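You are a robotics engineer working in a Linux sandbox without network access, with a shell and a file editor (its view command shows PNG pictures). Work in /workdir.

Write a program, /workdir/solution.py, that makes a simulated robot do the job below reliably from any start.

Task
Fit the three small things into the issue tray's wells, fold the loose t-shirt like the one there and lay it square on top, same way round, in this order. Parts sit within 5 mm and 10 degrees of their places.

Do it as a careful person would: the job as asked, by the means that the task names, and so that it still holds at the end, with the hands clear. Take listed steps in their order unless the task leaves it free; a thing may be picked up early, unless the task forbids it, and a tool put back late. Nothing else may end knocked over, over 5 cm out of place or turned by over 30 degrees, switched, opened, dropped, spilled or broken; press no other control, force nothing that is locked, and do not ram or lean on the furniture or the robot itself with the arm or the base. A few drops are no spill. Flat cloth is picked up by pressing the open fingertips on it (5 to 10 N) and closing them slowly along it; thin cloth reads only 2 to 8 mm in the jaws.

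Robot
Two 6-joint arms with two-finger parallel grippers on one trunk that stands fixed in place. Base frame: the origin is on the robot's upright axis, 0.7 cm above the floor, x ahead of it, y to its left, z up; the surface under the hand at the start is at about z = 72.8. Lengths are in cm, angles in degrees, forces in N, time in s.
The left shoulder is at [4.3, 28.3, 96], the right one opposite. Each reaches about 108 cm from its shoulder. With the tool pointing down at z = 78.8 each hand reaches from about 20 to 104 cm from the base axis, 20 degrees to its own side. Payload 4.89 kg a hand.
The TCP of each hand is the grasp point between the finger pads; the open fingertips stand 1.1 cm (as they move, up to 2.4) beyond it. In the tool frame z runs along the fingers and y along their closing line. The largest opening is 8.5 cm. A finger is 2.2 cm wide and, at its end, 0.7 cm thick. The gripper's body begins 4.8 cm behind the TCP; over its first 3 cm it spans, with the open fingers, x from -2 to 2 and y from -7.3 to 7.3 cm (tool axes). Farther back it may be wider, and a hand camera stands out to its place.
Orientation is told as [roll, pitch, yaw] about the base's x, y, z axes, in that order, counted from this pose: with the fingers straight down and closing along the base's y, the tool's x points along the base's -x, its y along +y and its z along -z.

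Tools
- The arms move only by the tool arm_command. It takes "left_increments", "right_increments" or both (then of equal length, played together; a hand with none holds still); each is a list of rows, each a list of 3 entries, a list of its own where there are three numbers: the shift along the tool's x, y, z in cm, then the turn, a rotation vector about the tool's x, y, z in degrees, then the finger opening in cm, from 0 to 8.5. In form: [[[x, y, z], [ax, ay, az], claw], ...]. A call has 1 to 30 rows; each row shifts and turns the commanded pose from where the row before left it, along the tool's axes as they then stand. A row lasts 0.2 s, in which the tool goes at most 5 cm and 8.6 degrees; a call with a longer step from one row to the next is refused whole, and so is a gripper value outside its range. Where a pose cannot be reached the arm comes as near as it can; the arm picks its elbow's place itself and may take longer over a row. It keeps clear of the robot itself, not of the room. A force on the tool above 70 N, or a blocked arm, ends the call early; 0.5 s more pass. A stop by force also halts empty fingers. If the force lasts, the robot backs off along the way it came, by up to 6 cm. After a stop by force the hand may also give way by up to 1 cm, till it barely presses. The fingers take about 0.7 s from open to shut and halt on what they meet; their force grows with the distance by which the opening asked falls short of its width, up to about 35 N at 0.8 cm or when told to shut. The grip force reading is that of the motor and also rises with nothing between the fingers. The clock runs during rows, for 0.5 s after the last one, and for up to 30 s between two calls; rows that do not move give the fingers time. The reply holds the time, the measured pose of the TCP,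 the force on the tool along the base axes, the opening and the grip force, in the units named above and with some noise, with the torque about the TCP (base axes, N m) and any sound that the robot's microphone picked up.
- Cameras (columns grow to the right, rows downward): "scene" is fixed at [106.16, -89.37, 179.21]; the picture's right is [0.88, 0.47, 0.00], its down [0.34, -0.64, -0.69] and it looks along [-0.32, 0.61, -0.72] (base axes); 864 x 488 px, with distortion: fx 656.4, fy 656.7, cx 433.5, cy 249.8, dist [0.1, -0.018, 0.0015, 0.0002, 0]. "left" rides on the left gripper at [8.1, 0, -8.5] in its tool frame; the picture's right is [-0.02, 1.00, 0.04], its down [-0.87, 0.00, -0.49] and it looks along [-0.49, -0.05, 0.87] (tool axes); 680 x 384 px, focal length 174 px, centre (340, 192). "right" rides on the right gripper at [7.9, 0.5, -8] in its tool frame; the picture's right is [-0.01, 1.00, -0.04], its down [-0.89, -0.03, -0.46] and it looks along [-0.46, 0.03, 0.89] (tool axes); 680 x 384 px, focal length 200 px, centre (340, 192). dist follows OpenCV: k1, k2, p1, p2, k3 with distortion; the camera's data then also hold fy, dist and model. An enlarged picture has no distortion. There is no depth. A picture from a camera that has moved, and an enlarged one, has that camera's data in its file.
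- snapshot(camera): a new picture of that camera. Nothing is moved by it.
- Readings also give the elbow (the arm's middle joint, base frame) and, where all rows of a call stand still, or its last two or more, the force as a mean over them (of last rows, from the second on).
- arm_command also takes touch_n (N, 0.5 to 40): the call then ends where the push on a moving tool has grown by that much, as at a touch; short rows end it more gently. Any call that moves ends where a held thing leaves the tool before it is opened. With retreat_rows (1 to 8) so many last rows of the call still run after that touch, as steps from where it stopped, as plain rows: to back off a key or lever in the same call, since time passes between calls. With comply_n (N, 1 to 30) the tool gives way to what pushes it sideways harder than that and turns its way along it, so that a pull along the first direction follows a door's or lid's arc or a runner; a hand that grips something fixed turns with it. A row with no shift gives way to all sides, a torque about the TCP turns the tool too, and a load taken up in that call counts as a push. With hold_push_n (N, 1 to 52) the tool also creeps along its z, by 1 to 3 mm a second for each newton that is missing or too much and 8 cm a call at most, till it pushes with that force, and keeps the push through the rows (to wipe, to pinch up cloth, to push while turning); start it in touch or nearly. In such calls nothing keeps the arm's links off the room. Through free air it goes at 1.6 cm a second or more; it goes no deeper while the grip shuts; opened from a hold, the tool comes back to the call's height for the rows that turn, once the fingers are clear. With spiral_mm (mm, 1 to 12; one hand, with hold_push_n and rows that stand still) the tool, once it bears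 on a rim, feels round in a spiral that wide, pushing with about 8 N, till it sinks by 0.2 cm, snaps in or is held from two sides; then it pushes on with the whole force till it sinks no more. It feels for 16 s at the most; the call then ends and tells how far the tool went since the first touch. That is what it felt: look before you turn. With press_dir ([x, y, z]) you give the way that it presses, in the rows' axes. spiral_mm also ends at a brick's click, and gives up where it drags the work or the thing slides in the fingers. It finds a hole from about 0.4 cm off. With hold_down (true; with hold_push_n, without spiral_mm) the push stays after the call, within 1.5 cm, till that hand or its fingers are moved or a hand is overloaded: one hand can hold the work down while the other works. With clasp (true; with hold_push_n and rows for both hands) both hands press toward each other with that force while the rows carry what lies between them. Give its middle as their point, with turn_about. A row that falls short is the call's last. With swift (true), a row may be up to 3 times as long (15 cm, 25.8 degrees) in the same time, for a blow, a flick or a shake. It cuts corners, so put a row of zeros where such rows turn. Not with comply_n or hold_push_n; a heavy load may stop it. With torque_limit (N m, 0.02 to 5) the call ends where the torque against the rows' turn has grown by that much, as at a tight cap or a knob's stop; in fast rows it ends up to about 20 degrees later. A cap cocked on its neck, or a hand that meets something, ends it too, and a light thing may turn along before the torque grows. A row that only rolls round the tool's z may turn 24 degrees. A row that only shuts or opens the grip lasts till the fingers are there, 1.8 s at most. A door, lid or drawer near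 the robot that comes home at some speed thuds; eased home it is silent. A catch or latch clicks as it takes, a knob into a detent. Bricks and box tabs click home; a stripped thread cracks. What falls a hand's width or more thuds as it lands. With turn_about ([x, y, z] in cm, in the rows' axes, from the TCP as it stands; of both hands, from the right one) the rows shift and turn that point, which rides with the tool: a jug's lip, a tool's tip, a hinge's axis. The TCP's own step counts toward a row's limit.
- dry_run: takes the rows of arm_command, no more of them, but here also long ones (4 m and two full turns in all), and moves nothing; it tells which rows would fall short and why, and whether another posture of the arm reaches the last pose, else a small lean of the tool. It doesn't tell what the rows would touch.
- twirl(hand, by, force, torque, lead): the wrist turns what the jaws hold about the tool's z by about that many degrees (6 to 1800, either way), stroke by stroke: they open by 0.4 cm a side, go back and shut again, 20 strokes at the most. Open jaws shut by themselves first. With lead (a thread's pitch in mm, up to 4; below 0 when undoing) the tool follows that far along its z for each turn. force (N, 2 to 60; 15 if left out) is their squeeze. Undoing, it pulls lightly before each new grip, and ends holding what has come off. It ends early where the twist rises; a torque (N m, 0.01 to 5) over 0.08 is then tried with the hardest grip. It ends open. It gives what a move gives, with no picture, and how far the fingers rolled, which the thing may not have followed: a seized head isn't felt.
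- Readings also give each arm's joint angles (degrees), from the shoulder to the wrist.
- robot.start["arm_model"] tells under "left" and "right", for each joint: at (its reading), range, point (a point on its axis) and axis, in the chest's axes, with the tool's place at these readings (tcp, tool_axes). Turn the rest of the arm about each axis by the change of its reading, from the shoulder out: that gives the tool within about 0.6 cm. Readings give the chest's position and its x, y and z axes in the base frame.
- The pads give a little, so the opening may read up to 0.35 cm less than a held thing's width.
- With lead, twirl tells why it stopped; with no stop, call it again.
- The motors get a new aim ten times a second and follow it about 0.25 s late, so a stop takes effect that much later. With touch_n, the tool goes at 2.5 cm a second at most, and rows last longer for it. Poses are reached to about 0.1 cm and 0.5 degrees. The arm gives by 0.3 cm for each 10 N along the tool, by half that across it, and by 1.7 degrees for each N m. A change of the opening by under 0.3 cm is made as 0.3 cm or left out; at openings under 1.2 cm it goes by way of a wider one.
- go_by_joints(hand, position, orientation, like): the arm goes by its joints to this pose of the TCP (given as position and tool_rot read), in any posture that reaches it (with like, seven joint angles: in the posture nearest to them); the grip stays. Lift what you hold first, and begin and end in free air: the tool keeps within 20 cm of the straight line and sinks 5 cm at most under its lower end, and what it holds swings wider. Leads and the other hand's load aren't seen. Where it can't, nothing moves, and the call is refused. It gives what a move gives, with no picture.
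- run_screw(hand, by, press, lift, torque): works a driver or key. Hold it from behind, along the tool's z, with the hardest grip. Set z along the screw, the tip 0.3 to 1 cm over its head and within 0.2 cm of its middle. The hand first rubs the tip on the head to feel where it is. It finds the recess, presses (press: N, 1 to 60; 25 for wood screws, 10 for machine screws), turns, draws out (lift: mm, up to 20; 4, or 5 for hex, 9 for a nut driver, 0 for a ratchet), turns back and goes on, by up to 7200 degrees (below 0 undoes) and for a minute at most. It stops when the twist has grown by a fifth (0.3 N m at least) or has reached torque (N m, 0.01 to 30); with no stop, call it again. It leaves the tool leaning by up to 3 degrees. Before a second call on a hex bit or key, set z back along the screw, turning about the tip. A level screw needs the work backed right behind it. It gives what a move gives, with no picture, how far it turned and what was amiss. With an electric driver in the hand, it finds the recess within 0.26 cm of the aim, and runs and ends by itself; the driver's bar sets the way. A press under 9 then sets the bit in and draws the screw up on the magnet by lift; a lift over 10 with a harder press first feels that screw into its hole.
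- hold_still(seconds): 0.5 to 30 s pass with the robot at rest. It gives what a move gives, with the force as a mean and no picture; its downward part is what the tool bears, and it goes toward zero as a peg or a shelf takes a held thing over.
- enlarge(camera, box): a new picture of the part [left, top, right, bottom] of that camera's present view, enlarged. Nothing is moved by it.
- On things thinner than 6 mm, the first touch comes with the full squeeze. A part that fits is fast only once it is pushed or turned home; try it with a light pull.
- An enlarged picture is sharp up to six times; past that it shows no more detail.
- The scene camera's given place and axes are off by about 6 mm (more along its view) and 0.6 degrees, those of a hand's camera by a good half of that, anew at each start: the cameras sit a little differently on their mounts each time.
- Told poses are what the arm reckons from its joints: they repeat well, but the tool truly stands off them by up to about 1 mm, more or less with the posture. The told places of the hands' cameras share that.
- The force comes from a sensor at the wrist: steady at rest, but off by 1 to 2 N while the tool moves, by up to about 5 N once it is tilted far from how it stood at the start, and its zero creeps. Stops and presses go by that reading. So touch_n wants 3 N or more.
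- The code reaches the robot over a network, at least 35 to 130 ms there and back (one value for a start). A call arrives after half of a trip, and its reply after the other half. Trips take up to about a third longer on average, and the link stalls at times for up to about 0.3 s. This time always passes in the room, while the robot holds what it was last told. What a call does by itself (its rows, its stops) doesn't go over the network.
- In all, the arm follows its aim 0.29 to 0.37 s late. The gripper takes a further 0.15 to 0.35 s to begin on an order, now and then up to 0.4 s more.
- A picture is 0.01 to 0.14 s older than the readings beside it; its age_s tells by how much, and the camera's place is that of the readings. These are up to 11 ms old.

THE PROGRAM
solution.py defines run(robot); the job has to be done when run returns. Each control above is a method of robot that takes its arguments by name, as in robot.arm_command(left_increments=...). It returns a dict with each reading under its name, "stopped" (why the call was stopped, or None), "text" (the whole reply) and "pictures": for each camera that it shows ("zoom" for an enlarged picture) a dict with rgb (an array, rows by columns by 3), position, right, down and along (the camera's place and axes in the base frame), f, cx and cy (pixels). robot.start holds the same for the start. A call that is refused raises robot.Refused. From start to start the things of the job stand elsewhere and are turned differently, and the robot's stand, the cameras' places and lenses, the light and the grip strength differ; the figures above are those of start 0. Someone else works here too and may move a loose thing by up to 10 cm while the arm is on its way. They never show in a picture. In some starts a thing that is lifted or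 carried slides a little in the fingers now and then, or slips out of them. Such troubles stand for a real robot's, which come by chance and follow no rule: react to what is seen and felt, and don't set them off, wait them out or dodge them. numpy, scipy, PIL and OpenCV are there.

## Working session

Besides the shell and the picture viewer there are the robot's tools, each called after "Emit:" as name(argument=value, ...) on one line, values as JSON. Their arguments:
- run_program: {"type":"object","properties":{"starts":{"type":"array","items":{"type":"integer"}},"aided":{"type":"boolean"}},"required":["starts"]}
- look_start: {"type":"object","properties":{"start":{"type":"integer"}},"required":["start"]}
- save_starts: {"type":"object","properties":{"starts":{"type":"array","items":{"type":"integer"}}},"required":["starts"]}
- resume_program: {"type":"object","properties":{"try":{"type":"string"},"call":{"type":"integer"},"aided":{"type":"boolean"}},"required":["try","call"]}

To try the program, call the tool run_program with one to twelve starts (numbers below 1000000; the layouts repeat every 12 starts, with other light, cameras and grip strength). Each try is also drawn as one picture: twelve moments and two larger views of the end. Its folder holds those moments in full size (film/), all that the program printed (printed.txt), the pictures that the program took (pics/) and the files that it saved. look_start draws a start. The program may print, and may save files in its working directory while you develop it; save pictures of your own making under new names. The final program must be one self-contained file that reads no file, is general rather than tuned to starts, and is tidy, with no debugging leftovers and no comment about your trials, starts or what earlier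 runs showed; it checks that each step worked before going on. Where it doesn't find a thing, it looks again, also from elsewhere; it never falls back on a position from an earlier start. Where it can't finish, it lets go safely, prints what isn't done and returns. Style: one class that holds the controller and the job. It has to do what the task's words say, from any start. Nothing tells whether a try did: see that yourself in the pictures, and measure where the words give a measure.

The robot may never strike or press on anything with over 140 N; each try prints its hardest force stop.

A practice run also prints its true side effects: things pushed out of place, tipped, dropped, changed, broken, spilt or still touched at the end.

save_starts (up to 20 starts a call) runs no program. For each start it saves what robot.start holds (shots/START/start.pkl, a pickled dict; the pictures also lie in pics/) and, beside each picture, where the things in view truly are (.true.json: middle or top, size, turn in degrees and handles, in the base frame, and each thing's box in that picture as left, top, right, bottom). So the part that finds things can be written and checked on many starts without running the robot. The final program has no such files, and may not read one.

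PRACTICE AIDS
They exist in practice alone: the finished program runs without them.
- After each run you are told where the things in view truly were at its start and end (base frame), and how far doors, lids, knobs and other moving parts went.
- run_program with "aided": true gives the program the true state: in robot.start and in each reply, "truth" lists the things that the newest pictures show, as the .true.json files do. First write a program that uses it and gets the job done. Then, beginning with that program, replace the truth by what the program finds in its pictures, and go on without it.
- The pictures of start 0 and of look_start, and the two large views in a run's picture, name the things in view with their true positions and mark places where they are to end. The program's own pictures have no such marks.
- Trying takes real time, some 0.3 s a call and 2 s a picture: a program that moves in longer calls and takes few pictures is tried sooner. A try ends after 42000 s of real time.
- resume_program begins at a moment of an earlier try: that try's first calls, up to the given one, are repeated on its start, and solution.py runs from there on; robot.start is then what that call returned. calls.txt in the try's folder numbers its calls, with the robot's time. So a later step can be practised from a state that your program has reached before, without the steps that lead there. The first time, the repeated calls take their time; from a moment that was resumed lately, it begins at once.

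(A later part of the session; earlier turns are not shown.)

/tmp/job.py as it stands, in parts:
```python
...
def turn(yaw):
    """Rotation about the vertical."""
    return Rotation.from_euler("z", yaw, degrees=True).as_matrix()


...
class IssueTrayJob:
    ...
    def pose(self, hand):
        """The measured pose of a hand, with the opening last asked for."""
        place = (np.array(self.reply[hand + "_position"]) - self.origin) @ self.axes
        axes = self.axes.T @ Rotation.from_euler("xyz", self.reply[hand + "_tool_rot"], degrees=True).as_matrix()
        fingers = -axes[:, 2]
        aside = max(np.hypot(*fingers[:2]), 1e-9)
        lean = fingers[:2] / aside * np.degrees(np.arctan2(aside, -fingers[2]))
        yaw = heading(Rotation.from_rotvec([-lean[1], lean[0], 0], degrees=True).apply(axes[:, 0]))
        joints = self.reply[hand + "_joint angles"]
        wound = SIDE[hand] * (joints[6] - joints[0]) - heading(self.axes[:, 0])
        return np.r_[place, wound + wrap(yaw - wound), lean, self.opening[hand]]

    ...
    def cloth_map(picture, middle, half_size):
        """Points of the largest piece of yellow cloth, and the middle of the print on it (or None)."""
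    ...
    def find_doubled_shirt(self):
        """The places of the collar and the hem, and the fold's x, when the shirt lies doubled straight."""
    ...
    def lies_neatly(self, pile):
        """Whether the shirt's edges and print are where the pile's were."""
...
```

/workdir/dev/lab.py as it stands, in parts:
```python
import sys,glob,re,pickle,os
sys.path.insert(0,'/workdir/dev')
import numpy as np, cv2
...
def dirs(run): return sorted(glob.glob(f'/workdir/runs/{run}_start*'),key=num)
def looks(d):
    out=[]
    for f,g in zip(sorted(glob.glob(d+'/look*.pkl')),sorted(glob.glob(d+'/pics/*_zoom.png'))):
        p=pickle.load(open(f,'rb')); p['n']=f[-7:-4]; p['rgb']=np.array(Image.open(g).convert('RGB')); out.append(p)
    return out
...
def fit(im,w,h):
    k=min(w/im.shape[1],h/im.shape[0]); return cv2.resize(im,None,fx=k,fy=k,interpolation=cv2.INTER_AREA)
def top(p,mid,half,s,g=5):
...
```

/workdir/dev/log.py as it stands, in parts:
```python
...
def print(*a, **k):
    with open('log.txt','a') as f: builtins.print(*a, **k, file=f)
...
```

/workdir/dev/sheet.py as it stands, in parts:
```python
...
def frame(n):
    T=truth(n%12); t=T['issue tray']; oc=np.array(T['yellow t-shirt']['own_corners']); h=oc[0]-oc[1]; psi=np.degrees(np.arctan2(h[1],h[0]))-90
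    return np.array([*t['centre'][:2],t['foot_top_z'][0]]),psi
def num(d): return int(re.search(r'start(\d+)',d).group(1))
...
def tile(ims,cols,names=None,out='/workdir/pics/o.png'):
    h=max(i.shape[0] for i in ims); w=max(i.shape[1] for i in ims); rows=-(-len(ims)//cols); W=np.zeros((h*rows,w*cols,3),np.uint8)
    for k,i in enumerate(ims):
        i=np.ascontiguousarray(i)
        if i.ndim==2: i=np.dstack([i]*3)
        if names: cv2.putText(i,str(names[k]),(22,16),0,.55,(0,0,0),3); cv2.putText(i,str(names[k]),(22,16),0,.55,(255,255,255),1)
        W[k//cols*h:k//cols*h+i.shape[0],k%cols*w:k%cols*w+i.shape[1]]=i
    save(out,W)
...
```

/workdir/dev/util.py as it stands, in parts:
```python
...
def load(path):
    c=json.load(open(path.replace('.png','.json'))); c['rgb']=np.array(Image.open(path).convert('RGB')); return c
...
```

```bash
cd /workdir && cat > /tmp/a.py <<'E'
import sys; sys.path.insert(0,'/workdir/dev')
from lab import *
import sheet
def pic(f,n):
    c=util.load(f); o,psi=sheet.frame(n); A=turn(psi)
    return dict(rgb=c['rgb'],f=c['f'],centre=np.array([c['cx'],c['cy']])-.5,place=(np.array(c['position'])-o)@A,axes=A.T@np.array([c['right'],c['down'],c['along']]).T)
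ims=[];nm=[]
for d in dirs('010'):
    fs=sorted(glob.glob(d+'/pics/*_zoom.png')); n=num(d)
    j=IssueTrayJob.__new__(IssueTrayJob)
    p=pic(fs[0],n); j.shirt_picture=lambda *a:p
    try: r=j.find_doubled_shirt()
    except Exception as e: r=e
    q=pic(fs[-1],n); j.look=lambda *a:q
    cloth,logo=j.cloth_map(q,np.array([4,0,4.]),(26,22))
    print(n,str(r).replace('array',''),'|',np.percentile(cloth[:,:2],(.1,99.9),axis=0).ravel(),logo,j.lies_neatly(np.zeros(4)))
    a=top(p,(-13,62,.7),(26,40),3.5,10); b=top(q,(4,0,4),(26,22),3.5,10)
    ims.append(np.hstack([a,b])); nm.append(n)
tile(ims,3,nm)
E
python3 /tmp/a.py
```

```text
3 (([11.2, 55.6,  0. ,  0. ]), ([ 7.3, 53.9,  0. , -9. ]), np.float64(-26.4)) | [-13.4 -22.   19.2  18.4] None False
12 (([ 5.6, 59.6,  0. ,  0. ]), ([ 4.3, 59.6,  0. , -2. ]), np.float64(-28.4)) | [-15.  -16.4  22.4  13.6] [-1.1  0.   4. ] False
16 (([ 3.1, 60.7,  0. ,  0. ]), ([ 1.6, 60.8,  0. ,  0. ]), np.float64(-39.0)) | [-14.8 -16.8  19.4  13.2] [-3.9 -1.1  4. ] False
24 (([ 5.9, 62.3,  0. ,  0. ]), ([ 4. , 61.7,  0. , -0.5]), np.float64(-28.0)) | [-14.  -14.8  18.8  14. ] [-3.65 -0.3   4.  ] True
31 (([ 3.4, 58.6,  0. ,  0. ]), ([ 2.2, 60.2,  0. ,  2.5]), np.float64(-39.0)) | [-14.4 -22.   18.   17. ] None False
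34 (([ 9.76, 51.4 ,  0.  ,  0.  ]), ([ 7.3, 53. ,  0. , -0.5]), np.float64(-25.0)) | [-13.6 -22.   18.6  17.2] None False
38 (([ 5.4 , 61.53,  0.  ,  0.  ]), ([ 3.7, 62. ,  0. , -0.5]), np.float64(-28.7296)) | [-14.  -16.6  20.2  13.8] [-3.5 -1.9  4. ] False
39 (([ 4.5, 63.2,  0. ,  0. ]), ([ 3.4, 63.2,  0. , -0.5]), np.float64(-29.8)) | [-15.8 -15.4  18.8  13.6] [-5.2 -0.6  4. ] False
43 (([ 2. , 60.6,  0. ,  0. ]), ([ 0.7, 60.8,  0. ,  0.5]), np.float64(-32.0)) | [-13.4 -22.   19.2  16.8] None False
45 (([ 5.35, 61.6 ,  0.  ,  0.  ]), ([ 3.7, 61.7,  0. , -1.5]), np.float64(-29.0)) | [-14.4 -17.   19.2  12.8] [-3.2 -0.7  4. ] False
49 (([ 5.6, 61.2,  0. ,  0. ]), ([ 4.3, 61.4,  0. , -1. ]), np.float64(-28.200000000000003)) | [-17.8 -14.6  19.   14. ] [-3.1 -0.4  4. ] False
58 (([ 4.1, 61.6,  0. ,  0. ]), ([ 2.5, 61.4,  0. ,  0. ]), np.float64(-30.6)) | [-15.4 -15.4  19.2  14.6] [-4.6 -0.3  4. ] True
```

View /workdir/pics/o.png

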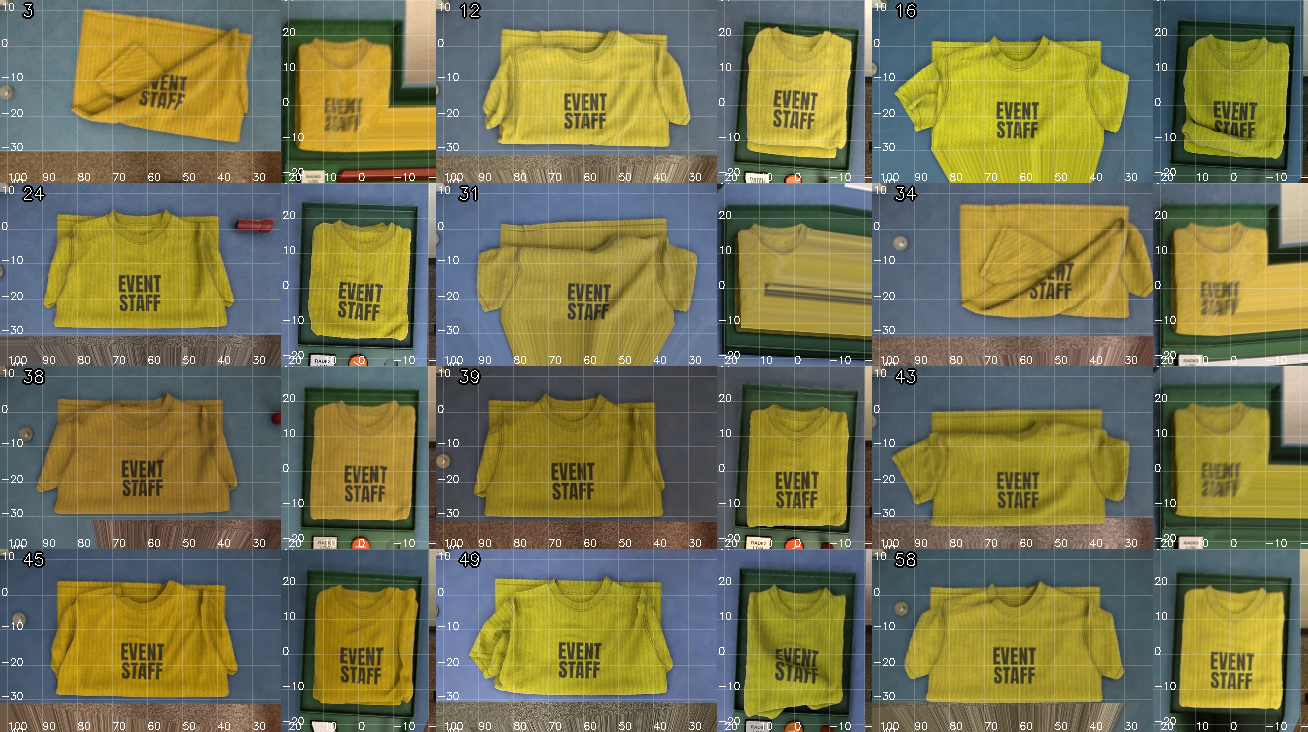

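```bash
cd /workdir && cat > dev/mk.sh <<'E'
#!/bin/bash
cd /workdir; cat src/*.py "$@" > solution.py; python3 -c "import ast;ast.parse(open('/workdir/solution.py').read())" && python3 -m pyflakes solution.py 2>&1 | head; awk 'length>120{print FILENAME": "FNR" long"}' src/*.py
E
chmod +x dev/mk.sh; dev/mk.sh dev/log.py
```

```text
python3.13: No module named pyflakes
```

Emit:
run_program(starts=[12,49,38,39,16,77,78,43,80,45,58,83], aided=true)

```text
start 12: the program ran to its end; ended at 274 s after 165 calls; force stops 0; side effects: none; picture: runs/013_start12/film.png
truly, at the start (base frame, cm): log book middle [69.2, 30.0, 73.7], turned -82.0 degrees; earpiece case middle [94.9, -23.9, 74.0], turned -130.0 degrees; torch middle [85.1, -25.2, 77.5], turned -109.0 degrees; yellow t-shirt middle [86.3, 11.0, 73.3], its own corners (two of the hem, then the upper outer ends) [[110.0, 36.6, 73.0], [105.1, -12.9, 73.0], [70.3, -24.4, 73.1], [103.9, 39.1, 73.1]], the middle of its top edge [98.7, 1.0, 73.4], 61% lying open; issue tray middle [85.1, -47.3, 73.9], turned -96.0 degrees; folded yellow t-shirt middle [89.7, -47.7, 74.2]
truly, at the end (base frame, cm): log book middle [64.2, -35.2, 74.3], turned -95.0 degrees; earpiece case middle [63.2, -46.1, 74.6], turned -94.0 degrees; torch middle [62.4, -56.2, 78.1], turned -108.0 degrees; yellow t-shirt middle [76.0, 16.9, 73.7], its own corners (two of the hem, then the upper outer ends) [[91.1, 42.4, 73.0], [90.1, -5.7, 73.0], [74.0, -2.2, 73.4], [80.3, 37.1, 74.5]], the middle of its top edge [90.1, 13.0, 73.6], 43% lying open; issue tray middle [84.8, -47.3, 73.9], turned -96.0 degrees; folded yellow t-shirt middle [89.4, -47.8, 74.2]

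start 49: the program ran to its end; ended at 270 s after 160 calls; force stops 0; side effects: none; picture: runs/013_start49/film.png
truly, at the start (base frame, cm): log book middle [65.4, 26.2, 75.1], turned -97.0 degrees; earpiece case middle [93.4, -15.5, 75.4], turned -85.0 degrees; torch middle [80.3, -20.1, 78.8], turned -106.0 degrees; yellow t-shirt middle [84.3, 16.3, 74.7], its own corners (two of the hem, then the upper outer ends) [[106.5, 43.3, 74.4], [104.5, -6.4, 74.4], [70.4, -19.9, 74.5], [100.2, 45.5, 74.5]], the middle of its top edge [97.3, 7.1, 74.8], 61% lying open; issue tray middle [86.6, -41.9, 75.3], turned -92.0 degrees
truly, at the end (base frame, cm): log book middle [66.0, -31.3, 75.7], turned -90.0 degrees; earpiece case middle [66.0, -42.4, 76.0], turned -92.0 degrees; torch middle [66.0, -52.4, 79.4], turned -109.0 degrees; yellow t-shirt middle [89.6, -41.6, 77.7], its own corners (two of the hem, then the upper outer ends) [[103.0, -41.6, 76.7], [106.3, -49.7, 76.7], [93.0, -36.8, 77.5], [94.6, -46.3, 76.6]], the middle of its top edge [107.1, -42.1, 76.9], 28% lying open; issue tray middle [87.5, -41.5, 75.3], turned -90.0 degrees; folded yellow t-shirt middle [92.1, -41.5, 75.5]

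start 38: the program ran to its end; ended at 197 s after 126 calls; force stops 0; side effects: none; picture: runs/013_start38/film.png
truly, at the start (base frame, cm): log book middle [66.8, 20.0, 74.4], turned -89.0 degrees; earpiece case middle [89.8, -24.7, 74.7], turned -105.0 degrees; torch middle [82.9, -30.4, 78.1], turned -94.0 degrees; yellow t-shirt middle [85.5, 6.5, 73.9], its own corners (two of the hem, then the upper outer ends) [[110.6, 30.8, 73.7], [103.0, -18.4, 73.7], [67.6, -27.9, 73.8], [104.6, 33.6, 73.8]], the middle of its top edge [97.4, -4.2, 74.1], 61% lying open; issue tray middle [81.1, -51.7, 74.6], turned -99.0 degrees; folded yellow t-shirt middle [85.7, -52.3, 74.8]
truly, at the end (base frame, cm): log book middle [60.9, -38.5, 75.0], turned -100.0 degrees; earpiece case middle [59.1, -49.3, 75.3], turned -93.0 degrees; torch middle [57.7, -59.2, 78.7], turned -95.0 degrees; yellow t-shirt middle [78.1, 11.4, 74.2], its own corners (two of the hem, then the upper outer ends) [[97.8, 33.3, 73.7], [91.4, -13.5, 73.7], [75.1, -7.9, 74.0], [85.1, 29.1, 74.0]], the middle of its top edge [95.0, 8.1, 74.3], 48% lying open; issue tray middle [80.6, -51.9, 74.6], turned -99.0 degrees; folded yellow t-shirt middle [85.1, -52.6, 74.8]

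start 39: the program ran to its end; ended at 201 s after 137 calls; force stops 0; side effects: none; picture: runs/013_start39/film.png
truly, at the start (base frame, cm): log book middle [70.0, 30.8, 74.4], turned -92.0 degrees; earpiece case middle [93.0, -20.7, 74.7], turned -58.0 degrees; torch middle [85.4, -22.4, 78.1], turned -106.0 degrees; yellow t-shirt middle [86.6, 10.9, 73.9], its own corners (two of the hem, then the upper outer ends) [[109.6, 37.2, 73.7], [106.1, -12.4, 73.7], [71.6, -24.8, 73.8], [103.4, 39.5, 73.8]], the middle of its top edge [99.3, 1.2, 74.1], 61% lying open; issue tray middle [87.0, -47.4, 74.6], turned -94.0 degrees; folded yellow t-shirt middle [91.6, -47.7, 74.8]
truly, at the end (base frame, cm): log book middle [66.1, -35.9, 75.0], turned -94.0 degrees; earpiece case middle [65.0, -46.7, 75.3], turned -95.0 degrees; torch middle [64.2, -56.8, 78.7], turned -107.0 degrees; yellow t-shirt middle [77.8, 15.0, 74.2], its own corners (two of the hem, then the upper outer ends) [[94.2, 38.6, 73.7], [91.8, -8.7, 73.7], [75.8, -5.3, 74.0], [80.4, 31.2, 74.0]], the middle of its top edge [96.0, 13.0, 73.6], 49% lying open; issue tray middle [86.7, -47.7, 74.6], turned -95.0 degrees; folded yellow t-shirt middle [91.3, -48.0, 74.8]; new speaker middle [80.2, 53.2, 74.1], turned -141.0 degrees

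start 16: the program ran to its end; ended at 305 s after 216 calls; force stops 0; side effects: none; picture: runs/013_start16/film.png
truly, at the start (base frame, cm): log book middle [65.4, 29.3, 73.5], turned -78.0 degrees; earpiece case middle [95.2, -19.6, 73.8], turned -79.0 degrees; torch middle [86.1, -20.9, 77.3], turned -125.0 degrees; yellow t-shirt middle [85.5, 14.5, 73.1], its own corners (two of the hem, then the upper outer ends) [[107.2, 41.9, 72.8], [106.1, -7.8, 72.8], [72.2, -21.9, 72.9], [100.9, 43.9, 72.9]], the middle of its top edge [98.6, 5.5, 73.2], 61% lying open; issue tray middle [88.7, -43.6, 73.7], turned -91.0 degrees; folded yellow t-shirt middle [93.3, -43.7, 74.0]
truly, at the end (base frame, cm): log book middle [67.7, -33.6, 74.1], turned -90.0 degrees; earpiece case middle [67.7, -44.7, 74.4], turned -90.0 degrees; torch middle [67.6, -54.5, 77.9], turned -121.0 degrees; yellow t-shirt middle [91.3, -43.6, 76.1], its own corners (two of the hem, then the upper outer ends) [[104.2, -43.1, 75.1], [107.2, -49.2, 75.1], [96.6, -39.0, 75.9], [96.2, -49.7, 75.1]], the middle of its top edge [109.3, -43.9, 75.2], 28% lying open; issue tray middle [89.2, -43.5, 73.7], turned -90.0 degrees; folded yellow t-shirt middle [93.8, -43.5, 74.0]

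start 77: the program ran to its end; ended at 242 s after 166 calls; force stops 0; side effects: none; picture: runs/013_start77/film.png
truly, at the start (base frame, cm): log book middle [65.9, 7.2, 74.6], turned -101.0 degrees; earpiece case middle [82.2, -30.7, 74.9], turned -97.0 degrees; torch middle [89.7, -25.3, 78.3], turned -100.0 degrees; yellow t-shirt middle [85.1, 3.6, 74.2], its own corners (two of the hem, then the upper outer ends) [[110.1, 28.0, 73.9], [102.6, -21.2, 73.9], [67.2, -30.8, 74.0], [104.1, 30.8, 74.0]], the middle of its top edge [97.0, -7.1, 74.3], 61% lying open; issue tray middle [80.8, -54.5, 74.8], turned -99.0 degrees; folded yellow t-shirt middle [85.4, -55.2, 75.0]
truly, at the end (base frame, cm): log book middle [60.1, -41.4, 75.2], turned -100.0 degrees; earpiece case middle [58.3, -52.3, 75.5], turned -95.0 degrees; torch middle [56.8, -62.2, 78.9], turned -97.0 degrees; yellow t-shirt middle [77.5, 8.3, 74.4], its own corners (two of the hem, then the upper outer ends) [[97.2, 30.8, 73.9], [91.3, -15.6, 73.9], [73.7, -9.8, 74.2], [77.8, 26.4, 74.2]], the middle of its top edge [94.0, 5.3, 74.6], 46% lying open; issue tray middle [79.7, -54.9, 74.8], turned -100.0 degrees; folded yellow t-shirt middle [84.3, -55.6, 75.0]

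start 78: the program ran to its end; ended at 300 s after 223 calls; force stops 0; side effects: steward base was pushed out of place; picture: runs/013_start78/film.png
truly, at the start (base frame, cm): log book middle [66.4, 18.5, 73.7], turned -77.0 degrees; earpiece case middle [87.8, -23.5, 74.0], turned -66.0 degrees; torch middle [93.2, -14.6, 77.4], turned -78.0 degrees; yellow t-shirt middle [85.9, 11.2, 73.2], its own corners (two of the hem, then the upper outer ends) [[108.6, 37.7, 72.9], [105.7, -12.0, 72.9], [71.3, -24.8, 73.0], [102.4, 40.0, 73.0]], the middle of its top edge [98.7, 1.6, 73.4], 61% lying open
truly, at the end (base frame, cm): log book middle [55.3, -21.9, 74.3], turned -93.0 degrees; earpiece case middle [54.8, -32.9, 74.6], turned -89.0 degrees; torch middle [93.1, -14.3, 77.4], turned -78.0 degrees; yellow t-shirt middle [78.9, -33.7, 76.5], its own corners (two of the hem, then the upper outer ends) [[92.0, -34.6, 75.3], [95.2, -40.5, 75.3], [83.4, -28.2, 77.8], [83.0, -38.3, 75.2]], the middle of its top edge [96.2, -35.1, 75.3], 26% lying open; folded yellow t-shirt middle [81.1, -33.0, 74.1]; issue tray middle [76.5, -32.8, 73.9], turned -93.0 degrees

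start 43: the program ran to its end; ended at 198 s after 126 calls; force stops 0; side effects: none; picture: runs/013_start43/film.png
truly, at the start (base frame, cm): log book middle [69.7, 28.1, 75.2], turned -89.0 degrees; earpiece case middle [92.0, -15.0, 75.5], turned -90.0 degrees; torch middle [85.8, -22.8, 79.0], turned -71.0 degrees; yellow t-shirt middle [85.8, 12.7, 74.8], its own corners (two of the hem, then the upper outer ends) [[108.4, 39.4, 74.5], [105.6, -10.3, 74.5], [71.3, -23.2, 74.6], [102.2, 41.6, 74.6]], the middle of its top edge [98.6, 3.3, 74.9], 61% lying open; cleaning cloth middle [21.6, -89.1, 74.4], its own corners [[33.6, -75.2, 74.4], [8.7, -76.9, 74.4], [10.1, -102.1, 74.4], [35.0, -100.4, 74.5]], 100% lying open
truly, at the end (base frame, cm): log book middle [65.5, -34.5, 75.8], turned -94.0 degrees; earpiece case middle [64.9, -45.6, 76.1], turned -92.0 degrees; torch middle [64.2, -55.5, 79.6], turned -71.0 degrees; yellow t-shirt middle [77.5, 16.4, 75.1], its own corners (two of the hem, then the upper outer ends) [[94.6, 41.0, 74.5], [92.5, -7.2, 74.5], [75.1, -3.5, 74.9], [77.7, 36.3, 74.9]], the middle of its top edge [95.2, 15.0, 74.5], 48% lying open; issue tray middle [86.4, -46.0, 75.4], turned -94.0 degrees; folded yellow t-shirt middle [91.0, -46.3, 75.7]

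start 80: the program ran to its end; ended at 201 s after 126 calls; force stops 0; side effects: none; picture: runs/013_start80/film.png
truly, at the start (base frame, cm): log book middle [66.2, 16.4, 74.5], turned -117.0 degrees; earpiece case middle [83.2, -26.8, 74.8], turned -80.0 degrees; torch middle [91.2, -20.8, 78.2], turned -84.0 degrees; yellow t-shirt middle [84.6, 6.1, 74.0], its own corners (two of the hem, then the upper outer ends) [[108.9, 31.3, 73.7], [102.9, -18.1, 73.7], [67.9, -28.9, 73.9], [102.8, 33.9, 73.9]], the middle of its top edge [96.8, -4.2, 74.2], 61% lying open; issue tray middle [82.2, -52.1, 74.7], turned -97.0 degrees
truly, at the end (base frame, cm): log book middle [61.4, -39.6, 75.1], turned -98.0 degrees; earpiece case middle [59.8, -50.6, 75.4], turned -98.0 degrees; torch middle [58.4, -60.4, 78.8], turned -85.0 degrees; yellow t-shirt middle [77.2, 10.0, 74.3], its own corners (two of the hem, then the upper outer ends) [[96.3, 32.5, 73.7], [90.7, -14.4, 73.7], [73.2, -7.8, 74.1], [78.0, 29.5, 74.1]], the middle of its top edge [92.8, 7.8, 74.3], 44% lying open; issue tray middle [81.3, -52.6, 74.7], turned -98.0 degrees; folded yellow t-shirt middle [85.9, -53.2, 74.9]

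start 45: the program ran to its end; ended at 191 s after 126 calls; force stops 0; side effects: none; picture: runs/013_start45/film.png
truly, at the start (base frame, cm): log book middle [69.5, 24.8, 74.1], turned -126.0 degrees; earpiece case middle [94.9, -26.3, 74.4], turned -85.0 degrees; torch middle [85.6, -25.4, 77.8], turned -62.0 degrees; yellow t-shirt middle [87.0, 9.9, 73.6], its own corners (two of the hem, then the upper outer ends) [[111.1, 35.1, 73.3], [105.4, -14.3, 73.3], [70.4, -25.2, 73.4], [105.0, 37.7, 73.4]], the middle of its top edge [99.2, -0.4, 73.8], 61% lying open; issue tray middle [84.8, -48.4, 74.3], turned -97.0 degrees; folded yellow t-shirt middle [89.4, -48.9, 74.5]
truly, at the end (base frame, cm): log book middle [64.1, -36.0, 74.7], turned -98.0 degrees; earpiece case middle [62.5, -46.9, 75.0], turned -98.0 degrees; torch middle [61.2, -56.9, 78.4], turned -63.0 degrees; yellow t-shirt middle [79.5, 13.8, 73.9], its own corners (two of the hem, then the upper outer ends) [[99.2, 36.0, 73.3], [93.2, -10.5, 73.3], [75.9, -4.6, 73.6], [78.6, 37.2, 74.3]], the middle of its top edge [96.2, 11.6, 74.0], 46% lying open; issue tray middle [84.1, -48.7, 74.3], turned -98.0 degrees; folded yellow t-shirt middle [88.7, -49.3, 74.5]

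start 58: the program ran to its end; ended at 205 s after 135 calls; force stops 0; side effects: none; picture: runs/013_start58/film.png
truly, at the start (base frame, cm): log book middle [67.1, 31.0, 73.8], turned -67.0 degrees; earpiece case middle [91.8, -23.4, 74.1], turned -97.0 degrees; torch middle [92.1, -15.6, 77.5], turned -111.0 degrees; yellow t-shirt middle [85.5, 12.1, 73.3], its own corners (two of the hem, then the upper outer ends) [[108.2, 38.7, 73.0], [105.2, -11.0, 73.0], [70.8, -23.7, 73.2], [102.0, 40.9, 73.2]], the middle of its top edge [98.3, 2.6, 73.5], 61% lying open; issue tray middle [86.4, -46.1, 74.0], turned -94.0 degrees; folded yellow t-shirt middle [91.0, -46.4, 74.2]
truly, at the end (base frame, cm): log book middle [65.0, -35.0, 74.4], turned -94.0 degrees; earpiece case middle [64.1, -46.0, 74.7], turned -94.0 degrees; torch middle [63.3, -55.9, 78.1], turned -112.0 degrees; yellow t-shirt middle [77.1, 15.5, 73.6], its own corners (two of the hem, then the upper outer ends) [[93.6, 39.1, 73.0], [91.0, -8.2, 73.1], [77.0, -2.2, 73.3], [78.1, 34.9, 73.5]], the middle of its top edge [95.5, 14.0, 73.0], 48% lying open; issue tray middle [85.7, -46.6, 74.0], turned -94.0 degrees; folded yellow t-shirt middle [90.3, -46.9, 74.2]

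start 83: the program ran to its end; ended at 212 s after 139 calls; force stops 0; side effects: none; picture: runs/013_start83/film.png
truly, at the start (base frame, cm): log book middle [63.8, 29.1, 74.6], turned -67.0 degrees; earpiece case middle [91.1, -9.7, 74.9], turned -97.0 degrees; torch middle [83.7, -13.4, 78.4], turned -67.0 degrees; yellow t-shirt middle [83.7, 21.4, 74.2], its own corners (two of the hem, then the upper outer ends) [[103.5, 50.1, 73.9], [105.7, 0.4, 73.9], [72.8, -15.9, 74.0], [97.1, 51.7, 74.0]], the middle of its top edge [97.4, 13.2, 74.3], 61% lying open; issue tray middle [90.7, -36.5, 74.8], turned -88.0 degrees; folded yellow t-shirt middle [95.3, -36.3, 75.1]
truly, at the end (base frame, cm): log book middle [68.3, -27.6, 75.2], turned -88.0 degrees; earpiece case middle [68.6, -38.5, 75.5], turned -88.0 degrees; torch middle [69.0, -48.6, 79.0], turned -68.0 degrees; yellow t-shirt middle [75.1, 24.3, 74.4], its own corners (two of the hem, then the upper outer ends) [[89.1, 50.2, 73.9], [92.4, 3.2, 73.9], [74.8, 3.5, 74.4], [74.3, 41.7, 74.2]], the middle of its top edge [93.0, 24.8, 73.9], 47% lying open; issue tray middle [90.2, -36.9, 74.8], turned -88.0 degrees; folded yellow t-shirt middle [94.8, -36.7, 75.1]
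```

```bash
cd /workdir; for d in runs/013_start*; do echo == $d $(grep -c "STILL_AT False" $d/log.txt); grep -E "Stopped|Not done|job is|FIND_DOUB" $d/log.txt | cut -c1-130; done; grep -n "" runs/013_start38/log.txt | awk '/FIND_SHIRT/{c++} c>=1' | cut -c1-230 | sed 's/F\[[^]]*\]//g; s/stack_shirt>//; s/double_shirt>//' | head -60
```

```text
== runs/013_start12 0
FIND_DOUBLED_SHIRT (([ 7.9, 61.7,  0. ,  0. ]), ([ 2.8, 64.7,  0. ,  1. ]), np.float64(-29.8)) tray [0. 0. 0. 0.] true {'oc': [[-3
FIND_DOUBLED_SHIRT (([ 6.8, 63.1,  0. ,  0. ]), ([ 1. , 65.9,  0. ,  4. ]), np.float64(-29.2)) tray [0. 0. 0. 0.] true {'oc': [[-1
Stopped: the tray was not found again
Stopped: the tray was not found again
Not done: the t-shirt is not folded neatly onto the pile
== runs/013_start16 5
FIND_DOUBLED_SHIRT (([ 6.8, 61. ,  0. ,  0. ]), ([ 4.6, 61.7,  0. ,  0. ]), np.float64(-28.4)) tray [0. 0. 0. 0.] true {'oc': [[3.
Stopped: the tray was not found again
The job is done.
== runs/013_start38 0
FIND_DOUBLED_SHIRT (([ 6.7, 61.7,  0. ,  0. ]), ([ 4.9, 63.2,  0. ,  0.5]), np.float64(-28.200000000000003)) tray [0. 0. 0. 0.] tr
Stopped: the tray was not found again
Stopped: the tray was not found again
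Not done: the t-shirt is not folded neatly onto the pile
== runs/013_start39 0
FIND_DOUBLED_SHIRT (([ 6.42, 61.3 ,  0.  ,  0.  ]), ([ 5.2, 62.6,  0. ,  8.5]), np.float64(-29.2)) tray [0. 0. 0. 0.] true {'oc': 
Stopped: the tray was not found again
Stopped: the tray was not found again
Not done: the t-shirt is not folded neatly onto the pile
== runs/013_start43 0
FIND_DOUBLED_SHIRT (([ 6.9, 61.5,  0. ,  0. ]), ([ 5.2, 62.6,  0. , -2.5]), np.float64(-28.6)) tray [0. 0. 0. 0.] true {'oc': [[2.
Stopped: the tray was not found again
Stopped: the tray was not found again
Not done: the t-shirt is not folded neatly onto the pile
== runs/013_start45 0
FIND_DOUBLED_SHIRT (([ 6.7, 61.4,  0. ,  0. ]), ([ 4.6, 62.9,  0. , -0.5]), np.float64(-28.0)) tray [0. 0. 0. 0.] true {'oc': [[4.
Stopped: the tray was not found again
Stopped: the tray was not found again
Not done: the t-shirt is not folded neatly onto the pile
== runs/013_start49 0
FIND_DOUBLED_SHIRT (([ 6.7, 61.5,  0. ,  0. ]), ([ 4.6, 63.8,  0. ,  2.5]), np.float64(-28.0)) tray [0. 0. 0. 0.] true {'oc': [[2.
Stopped: the tray was not found again
The job is done.
== runs/013_start58 0
FIND_DOUBLED_SHIRT (([ 6.7, 61.3,  0. ,  0. ]), ([ 5.5, 61.7,  0. ,  7. ]), np.float64(-29.400000000000002)) tray [0. 0. 0. 0.] tr
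Stopped: the tray was not found again
Stopped: the tray was not found again
Not done: the t-shirt is not folded neatly onto the pile
== runs/013_start77 3
FIND_DOUBLED_SHIRT (([ 6.5, 61.3,  0. ,  0. ]), ([ 5.2, 62.6,  0. ,  1.5]), np.float64(-27.4)) tray [0. 0. 0. 0.] true {'oc': [[3.
Stopped: the tray was not found again
Stopped: the tray was not found again
Not done: the t-shirt is not folded neatly onto the pile
== runs/013_start78 7
FIND_DOUBLED_SHIRT (([ 6.8, 61.1,  0. ,  0. ]), ([ 4.9, 62.9,  0. ,  1. ]), np.float64(-27.8)) tray [0. 0. 0. 0.] true {'oc': [[3.
Not done: the torch is not in its well
== runs/013_start80 0
FIND_DOUBLED_SHIRT (([ 6.4, 61. ,  0. ,  0. ]), ([ 4.3, 62.3,  0. ,  0. ]), np.float64(-27.6)) tray [0. 0. 0. 0.] true {'oc': [[3.
Stopped: the tray was not found again
Stopped: the tray was not found again
Not done: the t-shirt is not folded neatly onto the pile
== runs/013_start83 1
FIND_DOUBLED_SHIRT (([ 6.7, 61.4,  0. ,  0. ]), ([ 4.9, 63.8,  0. , -1.5]), np.float64(-28.4)) tray [0. 0. 0. 0.] true {'oc': [[2.
Stopped: the tray was not found again
Stopped: the tray was not found again
Not done: the t-shirt is not folded neatly onto the pile
67:FIND_SHIRT (([ 11.2,  49.1,   0. , -22. ]), ([17.5, 61.4,  0. ,  0. ])) tray [0. 0. 0. 0.] true {'oc': [[16.6, 86.1, 0.4], [16.6, 36.3, 0.4], [-16.9, 21.5, 0.5], [10.2, 87.9, 0.5]], 'neck': [8.9, 49.5, 0.8], 'top': 2.3, 'co': [
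68:PINCH [[11.3, 69.6, 0.3], [-3.0, 34.3, 0.3]] -22.0 [3.7, 4.5] 2 [0.4, 1.1, 0.0]
69:#82 [108s t=115.8] pinch>pinch>go n=16 | l [10.4, 70.0, 9.4, -22.0, 23.3, -9.3]  w3.68 | r [-2.9, 34.3, 9.0, -22.0, 0.2, 0.0]  w4.49
70:#83 [153s t=117.8] pinch>pinch>go n=2 | l [10.4, 69.8, 3.3, -22.0, 23.1, -9.2]  w3.68 | r [-3.0, 34.4, 3.0, -22.0, 0.1, -0.0]  w4.49
71:#84 [575s t=126.1] straighten>pinch>pinch n=8 | l [10.7, 69.6, 3.1, -22.1, 23.1, -9.7]  w0.33 | r [-2.9, 34.5, 2.8, -21.9, 0.3, 0.1]  w0.44
72:#85 [692s t=129.2] carry>carry>go n=12 | l [-20.0, 79.2, 27.8, -0.1, 0.1, 0.2]  w0.29 | r [-19.9, 43.4, 28.1, -0.2, -0.1, -0.1]  w0.44
73:CARRY {'oc': [[18.0, 83.6, 0.3], [15.7, 36.3, 0.4], [-16.1, 43.3, 10.0], [-16.7, 77.1, 12.0]], 'neck': [-15.3, 61.0, 23.0], 'top': 27.0, 'co': [[15.7, 36.3], [18.0, 83.6], [-21.2, 89.2], [-21.9, 35.5]]}
74:#87 [746s t=131.0] carry>carry>go n=5 | l [-39.1, 79.3, 24.5, 0.3, -0.0, 0.2]  w0.29 | r [-39.0, 43.4, 24.4, 0.2, 0.0, -0.1]  w0.44
75:CARRY {'oc': [[3.4, 86.5, 0.4], [3.6, 39.1, 0.4], [-32.3, 43.0, 7.8], [-34.4, 77.8, 9.2]], 'neck': [-34.4, 61.1, 19.9], 'top': 23.6, 'co': [[-36.4, 35.9], [3.6, 39.1], [3.4, 86.5], [-38.3, 89.5]]}
76:#89 [871s t=134.8] carry>carry>go n=15 | l [-1.4, 79.2, 4.5, -0.1, 33.9, -0.2]  w0.29 | r [-0.6, 43.5, 4.5, -0.0, 11.5, -0.1]  w0.44
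77:CARRY {'oc': [[3.6, 86.6, 0.4], [4.3, 39.3, 0.4], [-12.6, 42.4, 0.7], [-8.3, 80.5, 0.6]], 'neck': [4.6, 61.1, 0.8], 'top': 3.8, 'co': [[-27.8, 36.7], [4.3, 39.3], [3.6, 86.6], [-28.2, 86.4]]}
78:#91 [916s t=136.3] straighten>let_go>grip n=1 | l [-1.4, 79.2, 4.5, -0.1, 33.8, -0.2]  w3.48 | r [-0.6, 43.5, 4.5, -0.1, 11.7, 0.2]  w3.52
79:#92 [933s t=137.7] straighten>let_go>rise n=3 | l [-1.3, 79.3, 17.5, -0.1, 33.8, -0.2]  w3.48 | r [-0.6, 43.5, 17.5, -0.1, 11.7, 0.2]  w3.52
80:#93 [935s t=140.6] park_left>go n=11 | l [-40.6, 97.1, 36.6, -0.0, 0.3, -0.3]  w8.52
81:#94 [937s t=142.9] shirt_picture>look>go n=8 | r [-18.1, 58.5, 39.1, 0.2, 5.8, 5.4]  w8.48
82:FIND_DOUBLED_SHIRT (([ 6.7, 61.7,  0. ,  0. ]), ([ 4.9, 63.2,  0. ,  0.5]), np.float64(-28.200000000000003)) tray [0. 0. 0. 0.] true {'oc': [[3.6, 86.6, 0.4], [4.4, 39.3, 0.4], [-12.6, 42.4, 0.7], [-8.3, 80.5, 0.7]], 'neck': [4
83:#96 [941s t=146.9] slide_tray>go n=11 | r [-13.1, 17.4, 15.1, -0.1, -0.3, 0.3]  w2.6
84:#97 [942s t=148.0] slide_tray>lower n=2 | r [-13.0, 17.3, 6.3, -0.1, 0.2, 0.1]  w2.6
85:#98 [947s t=150.3] slide_tray>lower n=8 | r [-13.0, 17.3, 3.3, -0.1, -0.1, -0.3]  w2.6
86:#99 [951s t=151.8] work>slide_tray>grip n=1 | r [-13.0, 17.3, 3.3, -0.0, -0.0, -0.1]  w0.4
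87:#100 [959s t=155.5] work>slide_tray n=15 | r [-24.5, 30.8, 3.3, 0.5, 0.3, -0.4]  w0.4
88:#101 [963s t=157.3] slide_tray>let_go>grip n=1 | r [-24.5, 30.7, 3.3, 0.6, 0.3, -0.3]  w2.2
89:#102 [965s t=158.7] slide_tray>let_go>rise n=3 | r [-24.6, 31.0, 16.3, 0.1, -0.1, -0.1]  w2.2
90:#103 [967s t=161.1] find_tray>look>go n=5 | r [-30.6, 11.9, 20.8, -40.0, 0.1, -0.1]  w8.48
91:#105 [970s t=164.8] find_tray>look>go n=10 | r [-31.1, 14.9, 20.8, 40.0, -0.2, -0.1]  w8.48
92:#107 [973s t=167.8] find_tray>look>go n=10 | r [-31.9, 12.9, 28.6, -39.8, 0.3, 0.1]  w8.48
93:#109 [975s t=170.5] find_tray>look>go n=10 | r [-32.3, 14.1, 28.5, 39.9, -0.1, -0.2]  w8.48
94:Stopped: the tray was not found again
95:#111 [978s t=172.6] tidy_up>park_left>go n=1 | l [-40.5, 97.2, 36.6, -0.0, -0.1, 0.3]  w8.52
96:#112 [980s t=174.5] tidy_up>slide_tray>go n=6 | r [-24.4, 30.5, 15.3, 0.2, -0.3, -0.0]  w2.64
97:#113 [981s t=175.6] tidy_up>slide_tray>lower n=2 | r [-24.3, 30.4, 6.3, -0.3, 0.2, -0.1]  w2.64
98:#114 [987s t=177.9] tidy_up>slide_tray>lower n=8 | r [-24.3, 30.5, 3.3, 0.2, 0.3, -0.1]  w2.64
99:#115 [990s t=179.4] tidy_up>slide_tray>grip n=1 | r [-24.4, 30.6, 3.3, 0.7, -0.2, 0.3]  w0.4
100:#116 [997s t=183.1] tidy_up>slide_tray n=15 | r [-13.1, 17.2, 3.2, -0.4, -0.5, 0.3]  w0.4
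101:#117 [1000s t=184.8] tidy_up>slide_tray>let_go>grip n=1 | r [-13.1, 17.2, 3.2, -0.5, -0.5, 0.3]  w2.2
102:#118 [1002s t=186.2] slide_tray>let_go>rise n=3 | r [-13.0, 17.0, 16.4, -0.0, 0.0, 0.1]  w2.2
103:#119 [1003s t=188.0] find_tray>look>go n=5 | r [-19.6, -1.3, 20.7, -39.8, -0.1, 0.1]  w8.48
104:#121 [1006s t=190.8] find_tray>look>go n=10 | r [-20.0, 2.0, 20.8, 40.1, 0.0, 0.1]  w8.48
105:#123 [1008s t=193.8] find_tray>look>go n=10 | r [-20.8, -0.3, 28.7, -39.9, 0.4, -0.2]  w8.48
106:#125 [1011s t=196.5] find_tray>look>go n=10 | r [-21.2, 1.0, 28.6, 40.0, -0.1, 0.1]  w8.48
107:Stopped: the tray was not found again
108:Not done: the t-shirt is not folded neatly onto the pile
```

```bash
cd /workdir && cat > dev/lg.sh <<'E'
#!/bin/bash
# lg.sh RUN_startN pattern nlines [width]
awk "/$2/{c++} c>=1" /workdir/runs/$1/log.txt | sed "s/F\[[^]]*\]//g; s/stack_shirt>//; s/double_shirt>//; s/bring_to_well>//; s/, /,/g; s/-0\.0/0/g" | grep -v "look>go" | head -$3 | cut -c1-${4:-170}
E
chmod +x dev/lg.sh; dev/lg.sh 013_start78 FIND_DOUB 60; for n in 16 77 78 83; do grep -B1 "STILL_AT False" runs/013_start$n/log.txt | grep '^#' | head -2 | cut -c1-130; done
cat > /tmp/a.py <<'E'
import sys; sys.path.insert(0,'/workdir/dev')
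from lab import *
ims=[];nm=[]
for n in (38,78,83):
    L=looks(f'runs/013_start{n}')
    for p in [p for p in L if 'find_tray' in p['who']][:2]: ims.append(p['rgb']); nm.append(f"{n}-{p['n']}")
    P=[p for p in L if 'still_at' in p['who']][:2]
    ims.append(np.hstack([p['rgb'][:,170:510] for p in P])); nm.append(n)
tile([fit(i,450,300) for i in ims],3,nm)
E
python3 /tmp/a.py
```

```text
FIND_DOUBLED_SHIRT (([ 6.8,61.1, 0. , 0. ]),([ 4.9,62.9, 0. , 1. ]),np.float64(-27.8)) tray [0. 0. 0. 0.] true {'oc': [[3.5,87.0,0.1],[4.7,38.9,0.1],[-13.7,41.4,0.4],[-14
#166 [986s t=204.2] slide_tray>go n=11 | r [-12.9,17.3,15.4,0.2,-0.2,0.3]  w2.6
#167 [987s t=205.4] slide_tray>lower n=2 | r [-13.0,17.2,6.2,-0.3,0,-0.3]  w2.6
#168 [993s t=207.7] slide_tray>lower n=8 | r [-13.0,17.2,3.2,0.1,0.0,-0.3]  w2.6
#169 [997s t=209.3] work>slide_tray>grip n=1 | r [-13.0,17.3,3.2,0.1,0.1,0.3]  w0.39
#170 [1003s t=213.0] work>slide_tray n=15 | r [-24.6,30.8,3.2,0.5,0.4,-0.1]  w0.39
#171 [1006s t=214.8] slide_tray>let_go>grip n=1 | r [-24.6,30.8,3.2,0.6,0.4,-0.1]  w2.21
#172 [1009s t=216.2] slide_tray>let_go>rise n=3 | r [-24.7,31.0,16.2,0.1,0.4,-0.1]  w2.21
FIND_TRAY None tray [-12.28  15.32   0.     5.18] true [-11.23  13.73  03 -89.61   0.  ]
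FIND_PILE [-10.88  13.72   0.     0.68] tray [-12.28  15.32   0.     5.18] true [-11.23  13.73  03 -89.61   0.  ]
PINCH [[-25.3,47.1,0.6],[1.2,47.1,0.6]] 0 [6,6] 4 [0.0,0.0,0.0]
#179 [1018s t=227.4] pinch>pinch>go n=14 | l [-25.1,47.1,9.0,0.2,-0.1,0]  w6.01 | r [0.9,47.1,9.2,0.0,11.0,0.1]  w6.03
#180 [1030s t=228.6] pinch>pinch>go n=2 | l [-25.3,47.2,3.0,0.2,-0.1,0]  w6.01 | r [0.9,47.0,3.2,0.0,11.0,0.2]  w6.03
#181 [1164s t=233.1] fold_onto_pile>pinch>pinch n=10 | l [-25.2,47.1,2.8,-0.3,0,-0.2]  w0.65 | r [1.0,47.1,3.0,0,11.4,-0.1]  w0.65
#182 [1260s t=236.6] carry>carry>go n=13 | l [-27.2,41.1,54.2,0.1,6.4,-4.4]  w0.65 | r [-1.0,40.4,54.1,-0.1,32.2,16.4]  w0.65
CARRY {'oc': [[0.2,36.1,13.5],[3.7,39.4,45.9],[-9.3,38.9,33.6],[-7.6,42.6,6.3]],'neck': [3.7,40.3,42.0],'top': 54.9,'co': [[6.2,40.6],[6.2,40.6],[-29.1,45.2],[-27.8,36.2]
#184 [1369s t=240.5] carry>carry>go n=15 | l [-22.9,7.8,56.1,1.0,40.8,-49.2]  w0.6 | r [4.1,6.2,56.7,1.0,32.2,2.5]  w0.65
CARRY {'oc': [[5.1,7.0,15.4],[8.5,4.2,48.6],[-5.8,3.2,37.3],[-4.1,9.1,9.1]],'neck': [8.5,6.3,44.3],'top': 57.5,'co': [[8.5,4.2],[10.8,7.4],[-24.7,11.6],[-22.1,0.9]]}
#186 [1539s t=244.0] carry>carry>go n=13 | l [-21.8,28.9,29.9,0.4,1.3,-1.2]  w0.6 | r [4.8,29.1,30.0,0.3,12.1,4.0]  w0.65
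CARRY {'oc': [[4.3,12.9,2.5],[8.2,27.7,20.9],[-4.5,26.7,8.5],[-4.5,8.6,2.6]],'neck': [8.7,29.5,16.7],'top': 30.1,'co': [[-24.9,20.0],[4.2,11.7],[10.5,30.3],[-24.8,29.4]]}
#188 [1731s t=247.5] carry>carry>go n=13 | l [-22.4,3.8,8.0,0.6,21.7,-27.1]  w0.6 | r [5.4,2.8,8.0,0.8,0.0,-0.2]  w0.65
CARRY {'oc': [[4.4,12.8,2.4],[7.8,6.9,2.5],[-4.6,18.6,5.0],[-4.4,8.5,2.4]],'neck': [8.6,12.4,2.5],'top': 8.8,'co': [[-23.7,1.4],[10.5,4.8],[7.4,27.4],[-25.4,22.8]]}
#190 [1793s t=249.1] fold_onto_pile>let_go>grip n=1 | l [-22.4,3.8,8.0,0.7,21.6,-27.7]  w4.0 | r [5.4,2.8,8.0,0.8,0.1,-0.2]  w4.03
#191 [1828s t=250.5] fold_onto_pile>let_go>rise n=3 | l [-22.6,4.0,21.0,0.7,21.6,-27.6]  w4.0 | r [5.4,2.8,21.0,0.8,0.1,-0.2]  w4.03
#192 [1834s t=255.8] park_left>go n=23 | l [-38.4,100.0,37.3,0.1,0.4,-0.2]  w8.53
LIES_NEATLY True tray [-12.28  15.32   0.     5.18] true {'oc': [[4.4,12.8,2.5],[7.9,7.1,2.5],[-4.6,18.7,5.0],[-4.4,8.6,2.4]],'neck': [8.6,12.6,2.5],'top': 7.2,'co': [[-2
#195 [1837s t=258.8] tidy_up>park_left>go n=1 | l [-38.0,100.3,37.2,0.1,-0.2,0.1]  w8.53
#196 [1839s t=261.2] tidy_up>slide_tray>go n=8 | r [-26.8,31.6,15.4,4.8,0,0.3]  w2.65
#197 [1840s t=262.4] tidy_up>slide_tray>lower n=2 | r [-26.8,31.3,6.3,5.3,-0.2,-0.1]  w2.65
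#198 [1842s t=264.4] tidy_up>slide_tray>lower n=8 | r [-26.8,31.4,4.5,5.3,-0.1,-0.2]  w2.65 STOP stopped in row 7 (right hand): the force on the tool changed by as much a
#199 [1844s t=265.5] tidy_up>slide_tray>let_go>grip n=1 | r [-26.8,31.4,4.5,5.3,-0.1,-0.1]  w2.24
#200 [1846s t=266.9] slide_tray>let_go>rise n=3 | r [-26.9,31.3,17.5,5.3,-0.1,-0.1]  w2.24
FIND_TRAY None tray [-12.26  15.29   0.     5.09] true [-11.23  13.73  03 -89.61   0.  ]
#205 [1852s t=273.8] tidy_up>slide_tray>go n=5 | r [-26.8,31.3,15.2,4.8,0.3,-0.3]  w2.6
#206 [1853s t=275.0] tidy_up>slide_tray>lower n=2 | r [-26.7,31.3,6.3,5.3,-0.1,0]  w2.6
#207 [1855s t=277.0] tidy_up>slide_tray>lower n=8 | r [-26.7,31.3,4.5,5.3,-0.1,0]  w2.6 STOP stopped in row 7 (right hand): the force on the tool changed by as much as wa
#208 [1858s t=278.6] tidy_up>slide_tray>let_go>grip n=1 | r [-26.7,31.3,4.5,4.8,-0.1,0]  w2.21
#209 [1860s t=279.9] slide_tray>let_go>rise n=3 | r [-26.8,31.3,17.5,4.8,0,0]  w2.21
FIND_TRAY None tray [-12.26  15.28   0.     5.1 ] true [-11.23  13.73  03 -89.61   0.  ]
#214 [1866s t=287.0] tidy_up>slide_tray>go n=5 | r [-26.7,31.3,15.3,5.0,0.2,0.1]  w2.6
#215 [1867s t=288.2] tidy_up>slide_tray>lower n=2 | r [-26.8,31.3,6.3,5.0,-0.2,0]  w2.6
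#216 [1869s t=290.3] tidy_up>slide_tray>lower n=8 | r [-26.8,31.3,4.5,5.0,-0.2,0]  w2.65 STOP stopped in row 7 (right hand): the force on the tool changed by as much as w
#217 [1872s t=291.4] tidy_up>slide_tray>let_go>grip n=1 | r [-26.8,31.3,4.5,5.0,-0.2,0]  w2.24
#218 [1873s t=292.8] slide_tray>let_go>rise n=3 | r [-26.8,31.2,17.5,5.0,-0.1,0]  w2.24
FIND_TRAY None tray [-12.28  15.32   0.     5.14] true [-11.23  13.73  03 -89.61   0.  ]
#223 [1880s t=300.2] tidy_up>go n=8 | r [-8.7,0.1,36.0,-0.2,0.1,0.1]  w8.53
Not done: the torch is not in its well
#24 [26s t=31.5] seat>grasp>lower n=8 | r [-3.3, 22.8, 7.4, 16.6, -0.2, -0.1] F[-0.8, 0.1, 0.0] w5.12
#37 [37s t=43.5] seat>grasp>lower n=8 | r [-3.3, 22.8, 7.4, 16.7, -0.2, -0.2] F[-0.4, 0.3, 0.5] w5.12
#24 [26s t=29.9] seat>grasp>lower n=8 | r [4.5, 30.0, 7.4, 19.9, -0.1, 0.2] F[-0.2, -0.1, -0.1] w5.12
#37 [37s t=41.4] seat>grasp>lower n=8 | r [4.4, 30.1, 7.4, 20.0, -0.1, -0.3] F[0.0, 0.1, -0.1] w5.12
#24 [26s t=31.5] seat>grasp>lower n=8 | r [4.2, 32.8, 7.4, 21.2, 3.0, 1.2] F[0.1, -0.5, 0.2] w5.12
#37 [37s t=43.5] seat>grasp>lower n=8 | r [4.2, 32.7, 7.5, 20.8, 2.8, 1.1] F[0.3, -0.4, 0.4] w5.12
#24 [28s t=31.4] seat>grasp>lower n=8 | r [-5.9, 23.5, 7.3, 17.9, -0.1, -0.0] F[0.5, -1.0, -0.5] w5.13
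```

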